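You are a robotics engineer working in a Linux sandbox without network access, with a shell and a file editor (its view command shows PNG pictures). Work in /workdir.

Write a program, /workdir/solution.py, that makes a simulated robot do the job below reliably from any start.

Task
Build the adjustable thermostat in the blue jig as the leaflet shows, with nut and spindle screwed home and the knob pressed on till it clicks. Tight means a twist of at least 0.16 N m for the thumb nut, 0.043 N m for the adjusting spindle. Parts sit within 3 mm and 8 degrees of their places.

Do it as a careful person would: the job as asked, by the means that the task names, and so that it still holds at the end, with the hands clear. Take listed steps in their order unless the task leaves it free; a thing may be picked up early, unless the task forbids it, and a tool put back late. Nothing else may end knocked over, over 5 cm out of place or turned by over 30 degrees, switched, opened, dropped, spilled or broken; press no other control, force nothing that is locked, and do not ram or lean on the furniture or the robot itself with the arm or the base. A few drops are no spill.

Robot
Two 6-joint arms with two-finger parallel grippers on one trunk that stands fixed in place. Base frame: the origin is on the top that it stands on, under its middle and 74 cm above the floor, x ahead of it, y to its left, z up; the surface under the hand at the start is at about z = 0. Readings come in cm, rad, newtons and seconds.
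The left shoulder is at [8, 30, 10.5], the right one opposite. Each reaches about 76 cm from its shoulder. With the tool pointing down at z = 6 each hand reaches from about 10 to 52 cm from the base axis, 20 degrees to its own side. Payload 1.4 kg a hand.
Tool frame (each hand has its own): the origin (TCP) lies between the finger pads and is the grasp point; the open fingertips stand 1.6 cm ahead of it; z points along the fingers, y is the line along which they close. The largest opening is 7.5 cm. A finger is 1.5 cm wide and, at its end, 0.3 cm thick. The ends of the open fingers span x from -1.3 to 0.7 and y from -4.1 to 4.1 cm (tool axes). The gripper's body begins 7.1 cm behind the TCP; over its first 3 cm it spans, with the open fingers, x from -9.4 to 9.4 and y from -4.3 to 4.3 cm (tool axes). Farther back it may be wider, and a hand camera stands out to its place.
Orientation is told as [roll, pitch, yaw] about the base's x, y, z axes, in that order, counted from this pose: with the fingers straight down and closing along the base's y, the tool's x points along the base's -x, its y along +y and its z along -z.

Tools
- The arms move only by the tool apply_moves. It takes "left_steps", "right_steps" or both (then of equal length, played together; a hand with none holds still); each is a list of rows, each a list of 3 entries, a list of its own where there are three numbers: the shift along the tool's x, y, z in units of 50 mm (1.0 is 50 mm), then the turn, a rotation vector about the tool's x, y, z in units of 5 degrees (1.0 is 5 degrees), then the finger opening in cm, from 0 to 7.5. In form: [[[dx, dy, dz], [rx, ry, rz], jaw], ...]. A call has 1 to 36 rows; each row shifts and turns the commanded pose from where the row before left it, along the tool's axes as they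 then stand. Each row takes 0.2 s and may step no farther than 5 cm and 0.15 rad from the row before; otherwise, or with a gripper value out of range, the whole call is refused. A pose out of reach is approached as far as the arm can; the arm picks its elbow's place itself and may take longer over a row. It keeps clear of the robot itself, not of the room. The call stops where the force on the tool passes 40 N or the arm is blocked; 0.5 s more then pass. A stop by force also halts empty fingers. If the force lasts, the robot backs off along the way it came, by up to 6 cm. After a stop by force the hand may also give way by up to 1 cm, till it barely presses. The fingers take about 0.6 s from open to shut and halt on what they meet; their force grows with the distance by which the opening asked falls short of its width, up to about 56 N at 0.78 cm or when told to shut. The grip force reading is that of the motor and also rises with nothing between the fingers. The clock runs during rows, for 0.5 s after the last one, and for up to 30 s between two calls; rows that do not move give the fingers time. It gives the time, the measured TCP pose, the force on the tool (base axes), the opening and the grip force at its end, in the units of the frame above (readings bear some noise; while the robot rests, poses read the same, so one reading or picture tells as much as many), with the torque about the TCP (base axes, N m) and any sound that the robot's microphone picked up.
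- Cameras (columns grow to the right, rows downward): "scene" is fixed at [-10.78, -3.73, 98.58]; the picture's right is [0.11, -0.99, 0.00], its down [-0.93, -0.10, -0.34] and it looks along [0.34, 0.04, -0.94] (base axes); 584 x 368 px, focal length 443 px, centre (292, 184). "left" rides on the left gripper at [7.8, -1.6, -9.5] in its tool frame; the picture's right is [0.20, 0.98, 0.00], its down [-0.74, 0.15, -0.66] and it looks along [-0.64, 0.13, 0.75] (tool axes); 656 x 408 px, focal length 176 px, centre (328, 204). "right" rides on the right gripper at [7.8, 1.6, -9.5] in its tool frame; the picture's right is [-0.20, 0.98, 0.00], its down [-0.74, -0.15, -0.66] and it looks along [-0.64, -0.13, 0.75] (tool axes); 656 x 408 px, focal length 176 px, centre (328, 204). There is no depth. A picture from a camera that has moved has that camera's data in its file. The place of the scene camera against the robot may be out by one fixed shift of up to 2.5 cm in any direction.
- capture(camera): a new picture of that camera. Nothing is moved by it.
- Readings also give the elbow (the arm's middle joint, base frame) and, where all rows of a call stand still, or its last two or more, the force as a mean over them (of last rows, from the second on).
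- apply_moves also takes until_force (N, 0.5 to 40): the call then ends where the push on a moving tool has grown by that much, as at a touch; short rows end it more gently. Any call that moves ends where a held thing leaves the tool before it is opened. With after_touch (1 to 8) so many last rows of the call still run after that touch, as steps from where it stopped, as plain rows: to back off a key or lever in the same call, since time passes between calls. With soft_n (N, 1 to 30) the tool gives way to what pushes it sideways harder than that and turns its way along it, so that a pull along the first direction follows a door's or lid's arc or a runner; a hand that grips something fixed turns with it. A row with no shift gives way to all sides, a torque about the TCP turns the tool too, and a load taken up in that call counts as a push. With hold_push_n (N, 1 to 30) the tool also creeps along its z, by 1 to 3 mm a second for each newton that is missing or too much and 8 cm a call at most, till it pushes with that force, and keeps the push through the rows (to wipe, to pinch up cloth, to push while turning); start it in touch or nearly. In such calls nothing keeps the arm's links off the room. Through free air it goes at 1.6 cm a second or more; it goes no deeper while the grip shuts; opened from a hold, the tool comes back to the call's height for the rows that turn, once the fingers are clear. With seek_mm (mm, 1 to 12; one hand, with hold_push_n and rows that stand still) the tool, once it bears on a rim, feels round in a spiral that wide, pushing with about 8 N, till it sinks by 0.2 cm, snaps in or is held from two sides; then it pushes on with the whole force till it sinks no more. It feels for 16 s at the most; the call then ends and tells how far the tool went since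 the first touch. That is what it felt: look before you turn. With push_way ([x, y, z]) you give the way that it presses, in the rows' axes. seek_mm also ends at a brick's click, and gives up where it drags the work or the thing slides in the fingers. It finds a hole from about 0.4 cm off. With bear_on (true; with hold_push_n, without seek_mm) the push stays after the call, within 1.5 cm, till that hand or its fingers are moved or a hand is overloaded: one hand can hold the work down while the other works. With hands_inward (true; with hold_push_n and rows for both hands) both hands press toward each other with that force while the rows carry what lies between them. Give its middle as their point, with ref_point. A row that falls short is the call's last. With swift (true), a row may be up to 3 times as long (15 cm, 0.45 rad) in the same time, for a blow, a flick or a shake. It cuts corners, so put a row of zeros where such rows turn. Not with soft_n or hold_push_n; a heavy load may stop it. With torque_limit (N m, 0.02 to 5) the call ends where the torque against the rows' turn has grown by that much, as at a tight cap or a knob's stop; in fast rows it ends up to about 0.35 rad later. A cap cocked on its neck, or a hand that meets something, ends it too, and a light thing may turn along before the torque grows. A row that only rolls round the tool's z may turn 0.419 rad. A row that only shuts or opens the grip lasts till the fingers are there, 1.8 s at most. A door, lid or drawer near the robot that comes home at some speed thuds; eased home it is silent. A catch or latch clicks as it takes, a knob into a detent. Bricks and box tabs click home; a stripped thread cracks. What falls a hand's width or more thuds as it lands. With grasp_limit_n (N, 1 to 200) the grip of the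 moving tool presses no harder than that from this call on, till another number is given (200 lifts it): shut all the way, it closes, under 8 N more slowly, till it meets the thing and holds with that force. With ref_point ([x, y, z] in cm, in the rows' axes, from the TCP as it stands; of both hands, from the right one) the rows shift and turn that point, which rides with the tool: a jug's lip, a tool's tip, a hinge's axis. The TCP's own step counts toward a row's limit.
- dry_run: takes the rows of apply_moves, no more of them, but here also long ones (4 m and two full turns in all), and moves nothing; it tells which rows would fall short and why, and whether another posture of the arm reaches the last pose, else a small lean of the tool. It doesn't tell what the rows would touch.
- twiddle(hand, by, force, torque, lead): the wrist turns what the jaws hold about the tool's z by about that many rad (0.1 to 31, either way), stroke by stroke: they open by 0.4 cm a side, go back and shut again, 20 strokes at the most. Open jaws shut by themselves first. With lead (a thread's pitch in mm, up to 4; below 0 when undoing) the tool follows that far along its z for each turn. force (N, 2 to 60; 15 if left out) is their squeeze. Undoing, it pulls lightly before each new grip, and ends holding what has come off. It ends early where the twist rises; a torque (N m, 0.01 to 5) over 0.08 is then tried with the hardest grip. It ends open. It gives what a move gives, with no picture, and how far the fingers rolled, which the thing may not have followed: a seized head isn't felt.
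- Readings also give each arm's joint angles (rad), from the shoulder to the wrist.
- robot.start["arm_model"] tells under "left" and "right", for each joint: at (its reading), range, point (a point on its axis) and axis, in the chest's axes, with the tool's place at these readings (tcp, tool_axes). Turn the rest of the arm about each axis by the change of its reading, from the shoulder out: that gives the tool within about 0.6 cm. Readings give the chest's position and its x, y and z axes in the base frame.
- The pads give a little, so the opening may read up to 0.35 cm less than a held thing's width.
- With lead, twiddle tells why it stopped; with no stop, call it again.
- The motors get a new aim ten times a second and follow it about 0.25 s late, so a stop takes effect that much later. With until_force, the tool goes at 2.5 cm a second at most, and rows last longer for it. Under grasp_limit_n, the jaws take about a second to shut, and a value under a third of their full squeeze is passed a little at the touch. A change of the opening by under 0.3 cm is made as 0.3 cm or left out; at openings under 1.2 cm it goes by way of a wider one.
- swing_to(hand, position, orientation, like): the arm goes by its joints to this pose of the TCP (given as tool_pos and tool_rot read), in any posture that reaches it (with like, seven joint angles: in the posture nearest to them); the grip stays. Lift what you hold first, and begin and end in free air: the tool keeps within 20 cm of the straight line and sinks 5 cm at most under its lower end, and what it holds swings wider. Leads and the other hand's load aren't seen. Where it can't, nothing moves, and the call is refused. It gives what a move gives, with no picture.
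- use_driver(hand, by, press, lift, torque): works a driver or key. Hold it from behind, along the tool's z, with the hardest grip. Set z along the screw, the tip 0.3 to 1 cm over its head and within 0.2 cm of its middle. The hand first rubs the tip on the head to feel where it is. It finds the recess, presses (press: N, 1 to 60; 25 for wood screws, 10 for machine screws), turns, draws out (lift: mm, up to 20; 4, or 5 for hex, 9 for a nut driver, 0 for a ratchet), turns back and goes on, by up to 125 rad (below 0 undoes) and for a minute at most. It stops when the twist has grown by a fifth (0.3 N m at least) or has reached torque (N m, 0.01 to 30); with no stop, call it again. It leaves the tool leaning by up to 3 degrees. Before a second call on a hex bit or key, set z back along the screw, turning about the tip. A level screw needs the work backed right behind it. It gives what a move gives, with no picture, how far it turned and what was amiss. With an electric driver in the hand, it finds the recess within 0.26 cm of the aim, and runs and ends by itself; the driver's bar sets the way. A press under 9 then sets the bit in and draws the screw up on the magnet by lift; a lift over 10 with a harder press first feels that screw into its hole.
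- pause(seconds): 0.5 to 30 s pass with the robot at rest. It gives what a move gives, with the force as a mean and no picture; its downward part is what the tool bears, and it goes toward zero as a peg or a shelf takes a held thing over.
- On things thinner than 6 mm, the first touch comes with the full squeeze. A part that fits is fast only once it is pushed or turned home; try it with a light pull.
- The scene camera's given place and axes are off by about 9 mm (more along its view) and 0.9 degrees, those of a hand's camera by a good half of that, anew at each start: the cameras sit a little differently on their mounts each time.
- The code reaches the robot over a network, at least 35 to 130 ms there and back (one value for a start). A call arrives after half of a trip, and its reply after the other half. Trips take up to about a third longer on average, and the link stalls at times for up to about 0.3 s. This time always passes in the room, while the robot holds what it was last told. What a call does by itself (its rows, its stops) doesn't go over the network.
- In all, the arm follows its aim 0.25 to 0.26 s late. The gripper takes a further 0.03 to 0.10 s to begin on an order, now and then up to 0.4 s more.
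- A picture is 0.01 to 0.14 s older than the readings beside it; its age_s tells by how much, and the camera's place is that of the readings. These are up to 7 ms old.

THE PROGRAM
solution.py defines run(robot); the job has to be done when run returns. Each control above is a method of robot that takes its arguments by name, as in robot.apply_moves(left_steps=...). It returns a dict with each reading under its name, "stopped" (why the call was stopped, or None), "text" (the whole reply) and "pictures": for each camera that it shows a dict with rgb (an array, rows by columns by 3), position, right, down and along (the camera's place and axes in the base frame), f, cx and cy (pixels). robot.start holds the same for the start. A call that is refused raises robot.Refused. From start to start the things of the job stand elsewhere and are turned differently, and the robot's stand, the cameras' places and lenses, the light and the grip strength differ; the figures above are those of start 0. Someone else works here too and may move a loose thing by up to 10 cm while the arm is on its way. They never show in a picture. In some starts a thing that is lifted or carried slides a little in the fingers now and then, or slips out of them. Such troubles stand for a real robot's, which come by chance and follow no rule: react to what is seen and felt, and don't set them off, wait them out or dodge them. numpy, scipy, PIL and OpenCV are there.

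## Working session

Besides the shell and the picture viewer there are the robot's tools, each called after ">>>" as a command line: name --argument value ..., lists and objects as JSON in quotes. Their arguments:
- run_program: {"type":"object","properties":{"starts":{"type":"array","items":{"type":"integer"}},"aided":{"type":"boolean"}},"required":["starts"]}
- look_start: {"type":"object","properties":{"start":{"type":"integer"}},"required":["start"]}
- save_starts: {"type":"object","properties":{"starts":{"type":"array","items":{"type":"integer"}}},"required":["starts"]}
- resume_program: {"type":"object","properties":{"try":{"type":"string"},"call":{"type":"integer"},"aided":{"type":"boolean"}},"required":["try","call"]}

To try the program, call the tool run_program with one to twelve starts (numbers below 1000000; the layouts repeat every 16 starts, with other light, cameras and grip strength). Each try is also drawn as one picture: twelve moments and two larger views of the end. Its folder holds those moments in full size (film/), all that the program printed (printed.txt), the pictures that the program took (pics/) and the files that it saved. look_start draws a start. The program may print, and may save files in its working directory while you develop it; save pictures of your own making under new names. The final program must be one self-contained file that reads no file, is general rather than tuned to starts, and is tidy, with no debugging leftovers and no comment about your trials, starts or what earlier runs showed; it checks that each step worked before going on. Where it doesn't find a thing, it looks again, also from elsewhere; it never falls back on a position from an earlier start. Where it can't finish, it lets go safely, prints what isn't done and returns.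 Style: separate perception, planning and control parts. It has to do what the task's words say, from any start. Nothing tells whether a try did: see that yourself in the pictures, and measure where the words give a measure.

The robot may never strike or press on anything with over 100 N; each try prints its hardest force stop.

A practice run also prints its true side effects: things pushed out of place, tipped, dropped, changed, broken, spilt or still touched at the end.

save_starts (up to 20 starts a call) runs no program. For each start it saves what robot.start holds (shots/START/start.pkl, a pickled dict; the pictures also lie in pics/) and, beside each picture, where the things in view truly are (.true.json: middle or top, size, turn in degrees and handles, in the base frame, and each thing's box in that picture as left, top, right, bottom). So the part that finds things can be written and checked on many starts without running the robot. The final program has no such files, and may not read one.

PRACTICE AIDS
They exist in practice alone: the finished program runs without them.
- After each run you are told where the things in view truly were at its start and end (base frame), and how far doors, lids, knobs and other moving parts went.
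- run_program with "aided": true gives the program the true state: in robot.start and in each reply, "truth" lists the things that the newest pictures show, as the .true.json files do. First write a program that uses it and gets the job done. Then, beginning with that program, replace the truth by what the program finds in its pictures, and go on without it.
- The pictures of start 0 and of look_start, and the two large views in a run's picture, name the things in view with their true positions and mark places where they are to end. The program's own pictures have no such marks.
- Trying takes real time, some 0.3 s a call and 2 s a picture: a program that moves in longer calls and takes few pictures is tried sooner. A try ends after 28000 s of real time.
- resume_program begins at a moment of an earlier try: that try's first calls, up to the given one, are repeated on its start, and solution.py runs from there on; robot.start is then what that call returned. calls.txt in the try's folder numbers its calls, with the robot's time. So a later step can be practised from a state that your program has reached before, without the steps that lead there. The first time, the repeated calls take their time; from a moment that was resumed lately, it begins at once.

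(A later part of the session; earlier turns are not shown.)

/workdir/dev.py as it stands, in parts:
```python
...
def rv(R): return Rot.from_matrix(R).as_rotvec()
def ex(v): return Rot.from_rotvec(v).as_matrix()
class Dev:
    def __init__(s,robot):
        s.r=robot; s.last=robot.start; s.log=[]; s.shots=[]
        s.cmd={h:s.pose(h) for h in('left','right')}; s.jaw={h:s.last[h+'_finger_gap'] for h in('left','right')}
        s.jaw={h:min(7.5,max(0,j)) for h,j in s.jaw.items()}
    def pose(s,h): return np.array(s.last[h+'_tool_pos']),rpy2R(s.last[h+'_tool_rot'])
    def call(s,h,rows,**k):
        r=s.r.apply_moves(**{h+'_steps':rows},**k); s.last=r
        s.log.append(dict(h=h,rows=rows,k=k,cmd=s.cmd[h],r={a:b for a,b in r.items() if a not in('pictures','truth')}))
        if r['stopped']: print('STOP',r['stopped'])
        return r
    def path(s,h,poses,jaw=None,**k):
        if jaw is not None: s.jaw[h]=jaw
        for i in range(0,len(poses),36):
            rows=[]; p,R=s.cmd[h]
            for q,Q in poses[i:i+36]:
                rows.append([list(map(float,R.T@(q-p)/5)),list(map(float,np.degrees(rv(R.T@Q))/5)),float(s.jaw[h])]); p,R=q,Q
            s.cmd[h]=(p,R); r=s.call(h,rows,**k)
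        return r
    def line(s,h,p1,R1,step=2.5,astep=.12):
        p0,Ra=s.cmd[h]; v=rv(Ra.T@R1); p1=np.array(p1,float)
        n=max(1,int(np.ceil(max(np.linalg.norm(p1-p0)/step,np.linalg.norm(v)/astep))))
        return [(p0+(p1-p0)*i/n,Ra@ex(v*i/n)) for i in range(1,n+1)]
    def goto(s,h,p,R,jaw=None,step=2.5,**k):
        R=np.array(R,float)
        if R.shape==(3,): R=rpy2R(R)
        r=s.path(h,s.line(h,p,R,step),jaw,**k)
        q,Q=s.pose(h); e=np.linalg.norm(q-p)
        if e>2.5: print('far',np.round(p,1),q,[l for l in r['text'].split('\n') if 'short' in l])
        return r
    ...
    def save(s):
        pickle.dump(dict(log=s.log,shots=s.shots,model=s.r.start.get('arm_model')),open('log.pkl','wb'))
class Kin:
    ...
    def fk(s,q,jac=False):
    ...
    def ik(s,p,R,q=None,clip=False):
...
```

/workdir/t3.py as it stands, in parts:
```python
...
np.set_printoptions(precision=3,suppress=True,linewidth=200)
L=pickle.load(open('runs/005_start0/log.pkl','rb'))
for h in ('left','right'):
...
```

>>> run_program --starts '[0]' --aided true

```text
start 0: the program ran to its end; ended at 279 s after 195 calls; force stops 0; side effects: none; picture: runs/007_start0/film.png
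truly, at the start (base frame, cm): thermostat bracket middle [39.5, 21.9, 2.1], turned 18.0 degrees; bimetal strip middle [25.4, 30.6, 1.8], turned -95.0 degrees; ceramic push pin middle [41.7, 2.5, 0.7], turned 40.0 degrees; ceramic spacer middle [31.2, -9.3, 1.9], turned -90.0 degrees; copper contact blade middle [30.6, 30.4, 1.6], turned -86.0 degrees; ceramic spacer middle [25.5, -8.9, 2.7], turned -93.0 degrees; brass contact blade middle [35.0, 31.1, 1.4], turned -91.0 degrees; ceramic spacer middle [25.5, -13.4, 2.7], turned -90.0 degrees; steel bridge middle [39.8, 31.7, 1.8], turned -88.0 degrees; washer middle [34.1, -5.9, 1.7], turned -85.0 degrees; red stop ring middle [30.3, -13.4, 2.6], turned -90.0 degrees; thumb nut middle [30.7, 19.0, 0.6], turned -135.0 degrees; adjusting spindle middle [37.9, 6.4, 0.9], turned 70.0 degrees; black knob middle [15.3, -11.0, 0.9], turned -88.0 degrees; stiff-lead thermostat middle [37.6, -31.2, 4.7], turned -84.0 degrees; stiff-lead thermostat middle [37.6, -37.3, 4.7], turned -103.0 degrees
truly, at the end (base frame, cm): thermostat bracket middle [39.5, 21.9, 2.1], turned 18.0 degrees; ceramic push pin middle [41.7, 2.5, 0.7], turned 40.0 degrees; square ceramic tube middle [16.6, -17.5, 1.0], turned -41.0 degrees; ceramic spacer middle [31.2, -9.3, 1.9], turned -90.0 degrees; ceramic spacer middle [25.5, -8.9, 2.7], turned -93.0 degrees; ceramic spacer middle [25.5, -13.4, 2.7], turned -90.0 degrees; washer middle [34.1, -5.9, 1.7], turned -85.0 degrees; red stop ring middle [30.3, -13.4, 2.6], turned -90.0 degrees; thumb nut middle [30.7, 19.0, 0.6], turned -135.0 degrees; adjusting spindle middle [37.9, 6.4, 0.9], turned 70.0 degrees; black knob middle [15.3, -11.0, 0.9], turned -88.0 degrees; stiff-lead thermostat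 middle [37.6, -31.2, 4.7], turned -84.0 degrees; stiff-lead thermostat middle [31.4, -31.1, 4.7], turned -77.0 degrees; thermostat leaflet middle [57.0, 19.5, 13.3], turned -93.0 degrees; stiff-lead thermostat middle [37.6, -37.3, 4.7], turned -103.0 degrees; stiff-lead thermostat middle [31.4, -37.4, 4.7], turned -97.0 degrees
-3.9  8.7 -1.5  0.3 -6.8  9. ]
shot [14.5 -2.3  4.8 12.1 21.4 -3.7] [-3.5  2.3 -5.5 -2.3  7.6 -5.2] [ -3.9   1.9  -4.6  -1.4  10.1 -11.5]
shot [-12.5  -2.5   6.7  -2.4 -16.3   6.9] [ -5.7   2.3  -0.5 -13.1   2.2   1.8] [ -6.1   2.8  -1.3 -14.6  -3.9   5.4]
shot [ 22.2 -12.3 -12.2  11.4  -3.2  -1.2] [-4.6 10.9  1.6 -6.2 -3.2 -7.1] [-3.   9.8 -0.5 -3.5 -4.  -9.6]
shot [-0.6 -7.2  6.8  1.1  8.8 -5.8] [-5.4  6.8  4.5 -1.5  7.  -9.2] [ -6.3   7.4   4.3  -1.1  10.1 -10. ]
shot [  9.8  -8.6  -6.4 -10.2  -6.9  17.2] [ -4.    8.    1.4 -13.6  -4.6  -0.5] [ -3.5   7.6  -2.7 -18.3  -9.1   2.9]
shot [ -1.5  -8.4  20.7  32.4   6.5 -10. ] [ -9.    8.2  -6.5  -0.7   9.6 -12.3] [-10.5   8.8  -3.    0.1  10.  -14.7]
7.5 0.0
5.01 0.1
3.0 0.0
1.51 0.1
0.0 43.0
far [35  2  9] [36.4  4.6  9.5] ['left hand out of reach, approached as far as the arm can: row 15 (row 15: the arm would meet the other arm; short by 0.7 cm and 0.105 rad)']
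-2.0 [36.4  4.6  9.6] [ 40.3 -10.    9.4]
far [35  2  9] [36.4  4.7  9.6] []
-2.0 [36.4  4.7  9.6] [ 40.4 -10.    9.4]
far [35  2  9] [36.4  4.6  9.8] ['left hand out of reach, approached as far as the arm can: row 1 (row 1: the arm would meet the other arm; short by 0.3 cm and 0.052 rad)']
-1.57 [36.4  4.6  9.8] [ 40.4 -10.    9.4]
far [35  2  9] [36.3  4.7  9.8] []
-1.57 [36.3  4.7  9.8] [ 40.4 -10.    9.4]
far [35  2  9] [36.3  4.7  9.8] ['left hand out of reach, approached as far as the arm can: row 1 (row 1: the arm would meet the other arm; short by 0.0 cm and 0.122 rad)']
-1.1 [36.3  4.6  9.8] [ 40.5 -10.    9.4]
far [35  2  9] [36.3  4.6  9.8] []
-1.1 [36.3  4.6  9.8] [ 40.5 -10.    9.4]
far [35  2  9] [36.3  4.6  9.8] ['left hand out of reach, approached as far as the arm can: row 1 (row 1: the arm would meet the other arm; short by 0.0 cm and 0.105 rad)']
-0.6 [36.3  4.6  9.8] [ 40.5 -10.    9.4]
far [35  2  9] [36.3  4.6  9.8] []
-0.6 [36.3  4.6  9.8] [ 40.5 -10.    9.4]
far [35  2  9] [36.3  4.5  9.8] ['left hand out of reach, approached as far as the arm can: row 1 (row 1: the arm would meet the other arm; short by 0.0 cm and 0.105 rad)']
0 [36.3  4.5  9.8] [ 40.5 -10.    9.4]
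far [35  2  9] [36.3  4.5  9.8] []
0 [36.3  4.5  9.8] [ 40.6 -10.    9.4]
far [35  2  9] [36.4  4.5  9.8] ['left hand out of reach, approached as far as the arm can: row 1 (row 1: the arm would meet the other arm; short by 0.0 cm and 0.122 rad)']
0.6 [36.4  4.5  9.8] [ 40.6 -10.    9.4]
far [35  2  9] [36.3  4.5  9.8] []
0.6 [36.4  4.5  9.8] [ 40.6 -10.    9.4]
```

```bash
cd /workdir; head -28 runs/007_start0/printed.txt; python3 -c "
import pickle,cv2,numpy as np
L=pickle.load(open('runs/007_start0/log.pkl','rb'))
S=[s for s in L['shots'] if s['tag']=='own']
ims=[cv2.resize(s['pic']['rgb'][::-1,::-1,::-1][:260,168:488],None,fx=2,fy=2,interpolation=cv2.INTER_CUBIC) for s in S]
ims.append(cv2.resize([s for s in L['shots'] if s['tag']=='fing'][1]['pic']['rgb'][::-1,::-1,::-1][:260,:320],None,fx=2,fy=2,interpolation=cv2.INTER_CUBIC))
cv2.imwrite('v/a.png',np.vstack([np.hstack(ims[:3]),np.hstack(ims[3:])]))"
```

```text
[[ 0.   0.6  0.6  0.6  0.8  0. ]
 [ 0.   0.8  0.8  0.8 -0.6  0. ]
 [-1.   0.   0.  -0.   0.   1. ]]
d1 [ -2.    0.    3.7   5.  -12.   -2. ] [-0.4  6.1  2.3 -2.   0.5 -0.4] [-0.2  0.4 -2.4] [-0.2  0.4 -2.4]
d1 [  6.   13.3  -6.9 -11.7  -2.4   1. ] [-0.5  4.7  2.6 -1.5 -0.3 -0.5] [-0.4  0.4 -2. ] [-0.4  0.4 -2. ]
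d1 [ -0.9   4.5 -14.9 -13.8  -5.3  -1. ] [-0.2  6.2 -1.1 -5.6  2.8  2.8] [ 1.5 -0.5 -1.9] [ 1.5 -0.5 -1.9]
d1 [ 0.  16.3 -2.4  6.4 -7.7  0.9] [-1.5  9.1 -0.  -4.7 -0.6 -1.5] [ 0.9 -0.1 -2.9] [ 1.  -0.2 -2.8]
d2 [  4.9   7.8  -9.6 -18.8  -1.8  -0.2] [ 0.5  8.4 -4.1 -6.   1.1 -1.5] [ 1.9 -1.2 -1.9] [ 1.8 -1.2 -1.9]
d2 [-9.7  7.8 -4.1 -0.9  0.5  2.3] [-2.   7.4 -2.3 -5.6  2.8  0. ] [ 2.1 -0.1 -2. ] [ 2.  -0.1 -2. ]
d2 [ -7.4   7.2  14.4  11.  -14.5  17.3] [-3.2  6.5 -0.3 -7.8  1.1 -0.2] [ 2.2 -0.  -2.2] [ 2.2 -0.  -2.2]
d2 [ 2.1 17.6 -1.5 -6.7 16.7 18.1] [ 0.2 15.1 -1.  -6.   3.   0.2] [ 1.2 -0.3 -4.6] [ 1.2 -0.3 -4.6]
d3 [  0.   31.3  -1.  -13.6   3.1   5. ] [-1.  22.1 -5.8 -5.4  3.5  0.9] [ 2.3 -0.5 -5.7] [ 2.3 -0.4 -5.6]
d3 [-11.4  20.5   6.9  -3.  -10.3  -9.6] [-6.7 20.9  1.2 -4.9  0.4 -1.8] [ 1.4  1.8 -6.7] [ 1.5  1.8 -6.6]
d3 [-7.3 -5.4 16.5 -8.3  0.5 -2.3] [-5.8  4.7  2.5 -6.1  1.7 -0.8] [ 1.8  1.4 -2.2] [ 1.9  1.3 -2.2]
d3 [ -1.9  24.8   8.2 -26.1   1.3   5.1] [-1.4 20.4  5.9 -8.   2.1 -1.4] [ 0.   1.  -7.7] [ 0.2  0.9 -7.5]
d4 [ -2.7  14.7  15.  -22.6  -7.3   6.3] [-3.2 13.8 -3.5 -4.7  1.1 -1.3] [ 2.1  0.1 -3.6] [ 2.1  0.1 -3.6]
d4 [ -5.3  34.8  -4.2  -7.8  -1.8 -17.4] [-5.5  7.8 -1.3 -8.2  1.1 -2.5] [ 2.9  0.5 -2.4] [ 3.   0.5 -2.3]
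d4 [-10.4   9.   -1.8   6.8  -9.7  12.5] [-5.1 10.1  0.1 -4.9  2.5 -5.1] [ 1.9  1.4 -3.3] [ 2.   1.4 -3.2]
d4 [ -5.4  36.2  -4.6 -16.1   1.4   8.5] [-6.3 10.  -6.  -7.   4.5 -2.3] [ 4.2  0.6 -2.1] [ 4.3  0.6 -2.1]
d5 [ -6.8   9.2 -17.8 -18.3   5.1   5. ] [-6.4 10.4 -1.1 -9.2  3.6 -2.4] [ 3.4  1.  -3.3] [ 3.5  1.  -3.2]
d5 [ -5.2  -0.4  10.2 -20.7  -7.1   3.8] [-4.5  9.2 -2.  -7.8  2.8 -1.5] [ 2.9  0.4 -2.7] [ 2.9  0.5 -2.7]
d5 [-8.8  8.7 -6.6 -7.9  3.9 -1.8] [-8.  12.6 -5.2 -8.8  3.3 -4. ] [ 4.5  0.9 -3.1] [ 4.5  0.8 -3. ]
d5 [ 1.4 11.4 12.8 -1.2 12.1  8.4] [ -3.7  12.8  -2.8 -12.2   3.9  -1.7] [ 3.8 -0.3 -3.8] [ 3.9 -0.3 -3.8]
shot [ 8.5 -8.1  3.7  3.5 -4.7 -2.8] [-5.7  5.5 -1.2 -1.9 -3.6 -6.3] [ -4.7   6.5  -0.8  -0.7  -5.3 -11.4]
shot [ -8.5 -10.   -3.1   3.1  -0.2  17.6] [-1.5  9.4 -0.9  0.8 -4.3  4.4] [-3.9  8.7 -1.5  0.3 -6.8  9. ]
shot [14.5 -2.3  4.8 12.1 21.4 -3.7] [-3.5  2.3 -5.5 -2.3  7.6 -5.2] [ -3.9   1.9  -4.6  -1.4  10.1 -11.5]
shot [-12.5  -2.5   6.7  -2.4 -16.3   6.9] [ -5.7   2.3  -0.5 -13.1   2.2   1.8] [ -6.1   2.8  -1.3 -14.6  -3.9   5.4]
shot [ 22.2 -12.3 -12.2  11.4  -3.2  -1.2] [-4.6 10.9  1.6 -6.2 -3.2 -7.1] [-3.   9.8 -0.5 -3.5 -4.  -9.6]
```

View /workdir/v/a.png

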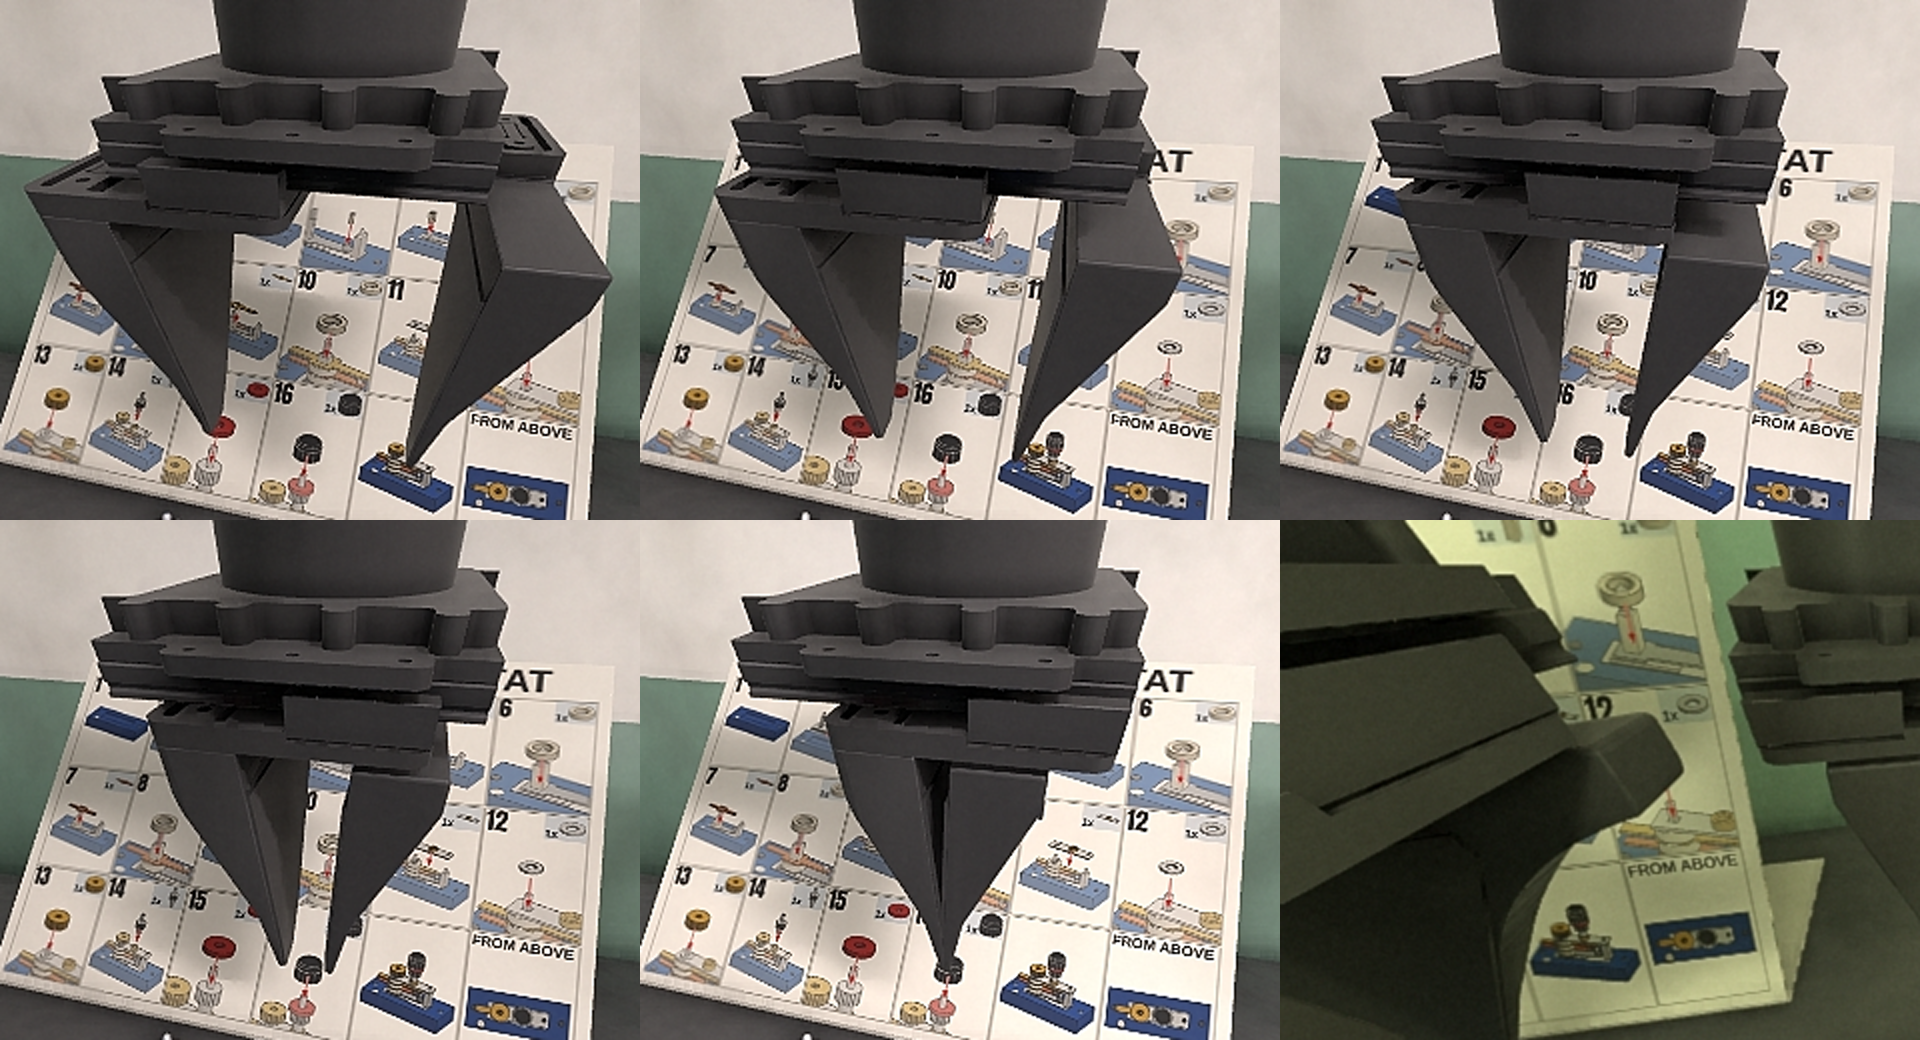

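```bash
cd /workdir; python3 - <<'EOF'
s=open('dev.py').read()
s=s.replace("""rows.append([list(map(float,R.T@(q-p)/5)),list(map(float,np.degrees(rv(R.T@Q))/5)),float(s.jaw[h])]); p,R=q,Q""",
"""d=np.round(R.T@(q-p)/5,s.dec); w=np.round(np.degrees(rv(R.T@Q))/5,s.dec)
                rows.append([d.tolist(),w.tolist(),float(s.jaw[h])]); p,R=p+R@d*5,R@ex(np.radians(w*5))""")
s=s.replace("class Dev:\n","class Dev:\n    dec=9\n")
open('dev.py','w').write(s)
EOF
cat > solution.py <<'EOF'
import sys; sys.path.insert(0,'/workdir')
from dev import *
np.set_printoptions(precision=1,suppress=True,linewidth=200)
def run(robot):
    D=Dev(robot); K={h:Kin(robot.start['arm_model'][h]) for h in ('left','right')}
    h='left'; k=K[h]
    rq=lambda: k.ik(*D.pose(h),np.array(D.last[h+'_joint angles'])[k.J])[0]
    D.goto(h,[31,10,7],[0,0,0],jaw=7.5)
    q0=k.ik(*D.cmd[h])[0]; band=np.array([8,26,18,18,17,17])*1e-3
    sg=np.array([1,1,-1,1,1,1])
    def dith(q0,amps,hold=2,s=1):
        D.path(h,[k.fk(q0+a*band*sg*s*(-1)**i) for i,a in enumerate(amps) for _ in range(hold)]+[k.fk(q0)])
    A=np.linspace(1.5,.5,17)
    for dec in (2,9):
        D.dec=dec
        for t in range(8):
            dith(q0,A); print('dec',dec,(rq()-q0)*1000,(D.pose(h)[0]-k.fk(q0)[0])*10,D.last['left_ft_force'],D.last['left_wrist_torque'])
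    for t in range(4):
        D.last=robot.pause(seconds=1); dith(q0,A); print('pause',(rq()-q0)*1000,(D.pose(h)[0]-k.fk(q0)[0])*10)
    for t in range(4):
        for i in range(10): D.path(h,[k.fk(q0)])
        dith(q0,A); print('still',(rq()-q0)*1000,(D.pose(h)[0]-k.fk(q0)[0])*10)
    for hold in (1,3):
      for j in range(6):
        dith(q0,A); out=[]
        for a in (.8,1,1.2,1.4,1.6,2):
          for s in (1,-1):
            q=rq(); qc=q0.copy(); qc[j]+=s*a*band[j]; D.path(h,[k.fk(qc)]*hold+[k.fk(q0)]); d=rq()-q; out.append(d[j]*1000); d[j]=0
        print('pulse',hold,j,np.array(out),'other',d*1000)
    D.save()
EOF
```

```text
(no output)
```

>>> run_program --starts '[0]' --aided true

```text
start 0: the program ran to its end; ended at 484 s after 225 calls; force stops 0; side effects: none; picture: runs/008_start0/film.png
truly, at the start (base frame, cm): thermostat bracket middle [39.5, 21.9, 2.1], turned 18.0 degrees; bimetal strip middle [25.4, 30.6, 1.8], turned -95.0 degrees; ceramic push pin middle [41.7, 2.5, 0.7], turned 40.0 degrees; ceramic spacer middle [31.2, -9.3, 1.9], turned -90.0 degrees; copper contact blade middle [30.6, 30.4, 1.6], turned -86.0 degrees; ceramic spacer middle [25.5, -8.9, 2.7], turned -93.0 degrees; brass contact blade middle [35.0, 31.1, 1.4], turned -91.0 degrees; ceramic spacer middle [25.5, -13.4, 2.7], turned -90.0 degrees; steel bridge middle [39.8, 31.7, 1.8], turned -88.0 degrees; washer middle [34.1, -5.9, 1.7], turned -85.0 degrees; red stop ring middle [30.3, -13.4, 2.6], turned -90.0 degrees; thumb nut middle [30.7, 19.0, 0.6], turned -135.0 degrees; adjusting spindle middle [37.9, 6.4, 0.9], turned 70.0 degrees; black knob middle [15.3, -11.0, 0.9], turned -88.0 degrees; stiff-lead thermostat middle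 [37.6, -31.2, 4.7], turned -84.0 degrees; stiff-lead thermostat middle [37.6, -37.3, 4.7], turned -103.0 degrees
truly, at the end (base frame, cm): thermostat bracket middle [39.5, 21.9, 2.1], turned 18.0 degrees; bimetal strip middle [25.4, 30.6, 1.8], turned -95.0 degrees; ceramic push pin middle [41.7, 2.5, 0.7], turned 40.0 degrees; ceramic spacer middle [31.2, -9.3, 1.9], turned -90.0 degrees; copper contact blade middle [30.6, 30.4, 1.6], turned -86.0 degrees; ceramic spacer middle [25.5, -8.9, 2.7], turned -93.0 degrees; brass contact blade middle [35.0, 31.1, 1.4], turned -91.0 degrees; ceramic spacer middle [25.5, -13.4, 2.7], turned -90.0 degrees; steel bridge middle [39.8, 31.7, 1.8], turned -88.0 degrees; washer middle [34.1, -5.9, 1.7], turned -85.0 degrees; red stop ring middle [30.3, -13.4, 2.6], turned -90.0 degrees; thumb nut middle [30.7, 19.0, 0.6], turned -135.0 degrees; adjusting spindle middle [37.9, 6.4, 0.9], turned 70.0 degrees; black knob middle [15.3, -11.0, 0.9], turned -88.0 degrees; stiff-lead thermostat middle [37.6, -31.2, 4.7], turned -84.0 degrees; stiff-lead thermostat middle [37.6, -37.3, 4.7], turned -103.0 degrees
dec 9 [-0.6  5.2  6.  -4.2  1.3  0.4] [-0.5  0.8 -3. ] [0.3, 0.6, -1.0] [0.02, 0.03, 0.0]
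dec 9 [-0.7  6.   3.6 -3.3  0.5  0.3] [-0.2  0.5 -2.7] [1.5, 0.0, 0.7] [0.01, 0.0, -0.01]
dec 9 [-1.4  5.5 -0.5  1.4  0.5 -1.4] [ 0.   0.7 -1.5] [-1.1, 0.4, 0.2] [-0.03, -0.02, 0.04]
dec 9 [0.2 6.4 0.3 1.4 3.  0.2] [-0.3  0.7 -2. ] [1.5, -1.6, -0.4] [-0.01, 0.03, -0.01]
dec 9 [-0.9  6.8 -2.9  2.2  1.9 -0.9] [ 0.4  0.5 -1.4] [-1.3, 0.2, -1.2] [-0.01, -0.04, 0.03]
dec 9 [-0.1  5.7  1.5  0.1  3.5  3.9] [-0.2  0.7 -2.1] [-1.3, 0.5, -0.6] [-0.04, -0.05, -0.01]
dec 9 [-0.6  2.3  3.3 -0.   4.7  1.4] [-0.3  1.3 -1.5] [-0.8, 0.8, -0.7] [-0.02, -0.03, 0.02]
pause [-0.6  3.2  3.8  1.   3.  -0.6] [-0.8  1.4 -1.8]
pause [-1.7  2.1  4.9  1.1  3.   0.3] [-0.8  1.8 -1.7]
pause [-0.7 -2.1 10.3  1.1  4.6  1.3] [-2.   2.5 -1.6]
pause [0.4 3.8 3.8 3.3 3.5 2.4] [-1.4  1.4 -1.9]
still [1.8 1.5 0.8 4.4 6.3 3.9] [-0.9  1.  -0.6]
still [ 2.8 -2.3 10.8  1.2  1.8  2.7] [-3.1  1.3 -1.6]
still [3.  0.4 6.5 4.  3.5 3. ] [-2.6  1.2 -1.4]
still [0.  0.8 4.7 2.  5.7 3. ] [-1.   1.7 -1.3]
pulse 1 0 [-0.2 -1.2  0.6  0.   2.1 -3.   1.8  0.2  1.  -0.5 -0.6 -0.2] other [ 0.  -0.2 -0.1  0.3 -0.   1.8]
pulse 1 1 [ -0.4  -0.6   1.1  -1.1   1.1  -1.7   3.8  -3.    7.  -14.4  15.9 -29.4] other [ 0.1  0.   0.2 -1.5 -0.8  0.1]
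pulse 1 2 [ -2.   -6.8   0.7  -0.4   5.2   0.4   2.6 -11.1   7.2  -4.5  20.  -23.6] other [-0.1  0.3  0.   1.1 -0.6 -0. ]
pulse 1 3 [  3.   -0.8   5.7  -5.    5.8  -6.2   7.4 -12.   11.9  -8.7  12.5 -16.9] other [-1.1  1.  -1.3  0.  -0.4  1. ]
pulse 1 4 [ -0.5   0.    0.   -1.9   1.9  -3.6   4.7  -4.7   6.4  -9.2   9.2 -11.1] other [-1.5  3.  -4.2  3.3  0.  -0.6]
pulse 1 5 [ -0.4   0.    0.4   0.8   0.   -4.2   5.4  -3.4   4.8  -7.6  11.9 -13.1] other [ 0.9  0.4 -0.5  0.6  0.9  0. ]
pulse 3 0 [-0.2 -1.5  2.6 -0.6 -0.4 -0.5  0.5 -0.8  2.7 -3.1  7.9 -9.1] other [ 0.  -0.5  1.  -0.6 -0.   0.9]
pulse 3 1 [  0.6  -1.1   5.5  -9.4  16.3 -23.9  32.  -40.1  46.6 -45.3  44.6 -43.6] other [ 2.2  0.  -2.  -1.3  0.6  0.5]
pulse 3 2 [ -0.   -7.3  21.5 -10.8  14.3 -17.1  11.7 -22.1  23.1 -26.1  29.6 -29.3] other [-1.5  1.   0.  -0.5  0.3  0.7]
pulse 3 3 [ 10.2  -7.9   5.6 -11.4  12.2 -14.   15.6 -11.5  15.4 -21.8  22.9 -26.1] other [ 1.  -1.4  2.3  0.   0.3  0.1]
pulse 3 4 [  1.1  -6.4  13.  -11.4  12.5 -17.   16.7 -18.3  19.4 -22.5  25.2 -25.2] other [ 0.1 -0.4  0.4 -0.4  0.  -0. ]
pulse 3 5 [  1.3  -0.3   6.9  -9.9  11.8 -14.5  15.1 -21.9  26.4 -25.2  26.6 -26.7] other [ 0.3 -0.9  2.4 -2.2 -0.5  0. ]
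```

```bash
cd /workdir; head -24 runs/008_start0/printed.txt
```

```text
dec 2 [-0.5  5.4  1.7 -0.1  1.3 -0.5] [-0.3  0.7 -2. ] [1.4, -0.6, 0.3] [0.03, 0.04, 0.03]
dec 2 [-1.   3.8  2.5 -0.1  1.9 -1. ] [-0.3  1.  -1.7] [-0.2, -0.8, 0.0] [0.0, 0.02, 0.0]
dec 2 [-1.3  5.3  1.2 -1.   1.1 -1.3] [ 0.1  0.7 -1.9] [-0.1, 0.2, -0.6] [0.02, -0.01, 0.05]
dec 2 [ 0.9  5.7 -0.8  1.5  0.5  0.9] [-0.4 -0.  -1.5] [0.0, 0.1, 0.2] [-0.04, 0.05, -0.02]
dec 2 [ 0.4  6.1  1.3 -1.9  1.1  0.4] [-0.1  0.1 -2.2] [-1.1, 0.7, -1.8] [-0.01, -0.02, 0.03]
dec 2 [-2.2  2.3  4.9 -1.1  1.9 -0.2] [-0.4  1.5 -1.8] [-1.7, 0.9, -1.8] [-0.01, 0.01, 0.03]
dec 2 [-0.9  3.6  0.4 -0.   2.2 -0.9] [ 0.2  0.7 -1.2] [-0.6, 1.7, -1.0] [0.01, -0.03, 0.0]
dec 2 [-1.   2.5  5.  -5.3  3.3  1. ] [ 0.3  0.8 -2.1] [-0.1, 0.4, -0.1] [0.02, -0.03, 0.01]
dec 9 [-1.   7.9 -1.7 -1.5  1.6 -1. ] [ 0.8  0.2 -2.1] [-0.3, 0.2, -0.6] [0.03, -0.02, -0.01]
dec 9 [-0.6  5.2  6.  -4.2  1.3  0.4] [-0.5  0.8 -3. ] [0.3, 0.6, -1.0] [0.02, 0.03, 0.0]
dec 9 [-0.7  6.   3.6 -3.3  0.5  0.3] [-0.2  0.5 -2.7] [1.5, 0.0, 0.7] [0.01, 0.0, -0.01]
dec 9 [-1.4  5.5 -0.5  1.4  0.5 -1.4] [ 0.   0.7 -1.5] [-1.1, 0.4, 0.2] [-0.03, -0.02, 0.04]
dec 9 [0.2 6.4 0.3 1.4 3.  0.2] [-0.3  0.7 -2. ] [1.5, -1.6, -0.4] [-0.01, 0.03, -0.01]
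dec 9 [-0.9  6.8 -2.9  2.2  1.9 -0.9] [ 0.4  0.5 -1.4] [-1.3, 0.2, -1.2] [-0.01, -0.04, 0.03]
dec 9 [-0.1  5.7  1.5  0.1  3.5  3.9] [-0.2  0.7 -2.1] [-1.3, 0.5, -0.6] [-0.04, -0.05, -0.01]
dec 9 [-0.6  2.3  3.3 -0.   4.7  1.4] [-0.3  1.3 -1.5] [-0.8, 0.8, -0.7] [-0.02, -0.03, 0.02]
pause [-0.6  3.2  3.8  1.   3.  -0.6] [-0.8  1.4 -1.8]
pause [-1.7  2.1  4.9  1.1  3.   0.3] [-0.8  1.8 -1.7]
pause [-0.7 -2.1 10.3  1.1  4.6  1.3] [-2.   2.5 -1.6]
pause [0.4 3.8 3.8 3.3 3.5 2.4] [-1.4  1.4 -1.9]
still [1.8 1.5 0.8 4.4 6.3 3.9] [-0.9  1.  -0.6]
still [ 2.8 -2.3 10.8  1.2  1.8  2.7] [-3.1  1.3 -1.6]
still [3.  0.4 6.5 4.  3.5 3. ] [-2.6  1.2 -1.4]
still [0.  0.8 4.7 2.  5.7 3. ] [-1.   1.7 -1.3]
```

```bash
cd /workdir
cat > t4.py <<'EOF'
from dev import *
import cv2,sys
L=pickle.load(open('runs/005_start0/log.pkl','rb'))
def rect(c,x0,x1,y0,y1,z,s=40):
    y,x=np.meshgrid(np.arange(y1,y0,-1/s),np.arange(x1,x0,-1/s))
    P=np.stack([x,y,x*0+z],-1)-c['position']
    d=P@c['along']; u=c['f']*(P@c['right'])/d+c['cx']; v=c['f']*(P@c['down'])/d+c['cy']
    im=cv2.remap(c['rgb'][:,:,::-1],u.astype('f4'),v.astype('f4'),cv2.INTER_CUBIC)
    im=(255*(im/255.)**.7).astype('u1')
    for X in range(int(x0)+1,int(x1)+1,2): cv2.putText(im,str(X),(0,int((x1-X)*s)+4),0,.4,(0,255,255)); cv2.line(im,(20,int((x1-X)*s)),(40,int((x1-X)*s)),(0,255,255))
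    for Y in range(int(y0)+1,int(y1)+1,2): cv2.putText(im,str(Y),(int((y1-Y)*s)-6,12),0,.4,(0,255,255)); cv2.line(im,(int((y1-Y)*s),15),(int((y1-Y)*s),35),(0,255,255))
    return im
S=L['shots']; g=lambda n,i:[s for s in S if s['tag']==n][i]['pic']
c7=[s for s in pickle.load(open('runs/007_start0/log.pkl','rb'))['shots'] if s['tag']=='d1'][0]['pic']
print(c7['position'])
cv2.imwrite('v/a.png',np.hstack([rect(c7,20,43,3,19,2.4),rect(c7,20,43,-17,0,1.6),rect(g('copper',4),20,43,24,37,.5)]))
EOF
python3 t4.py
```

```text
[23.3   8.36 16.31]
```

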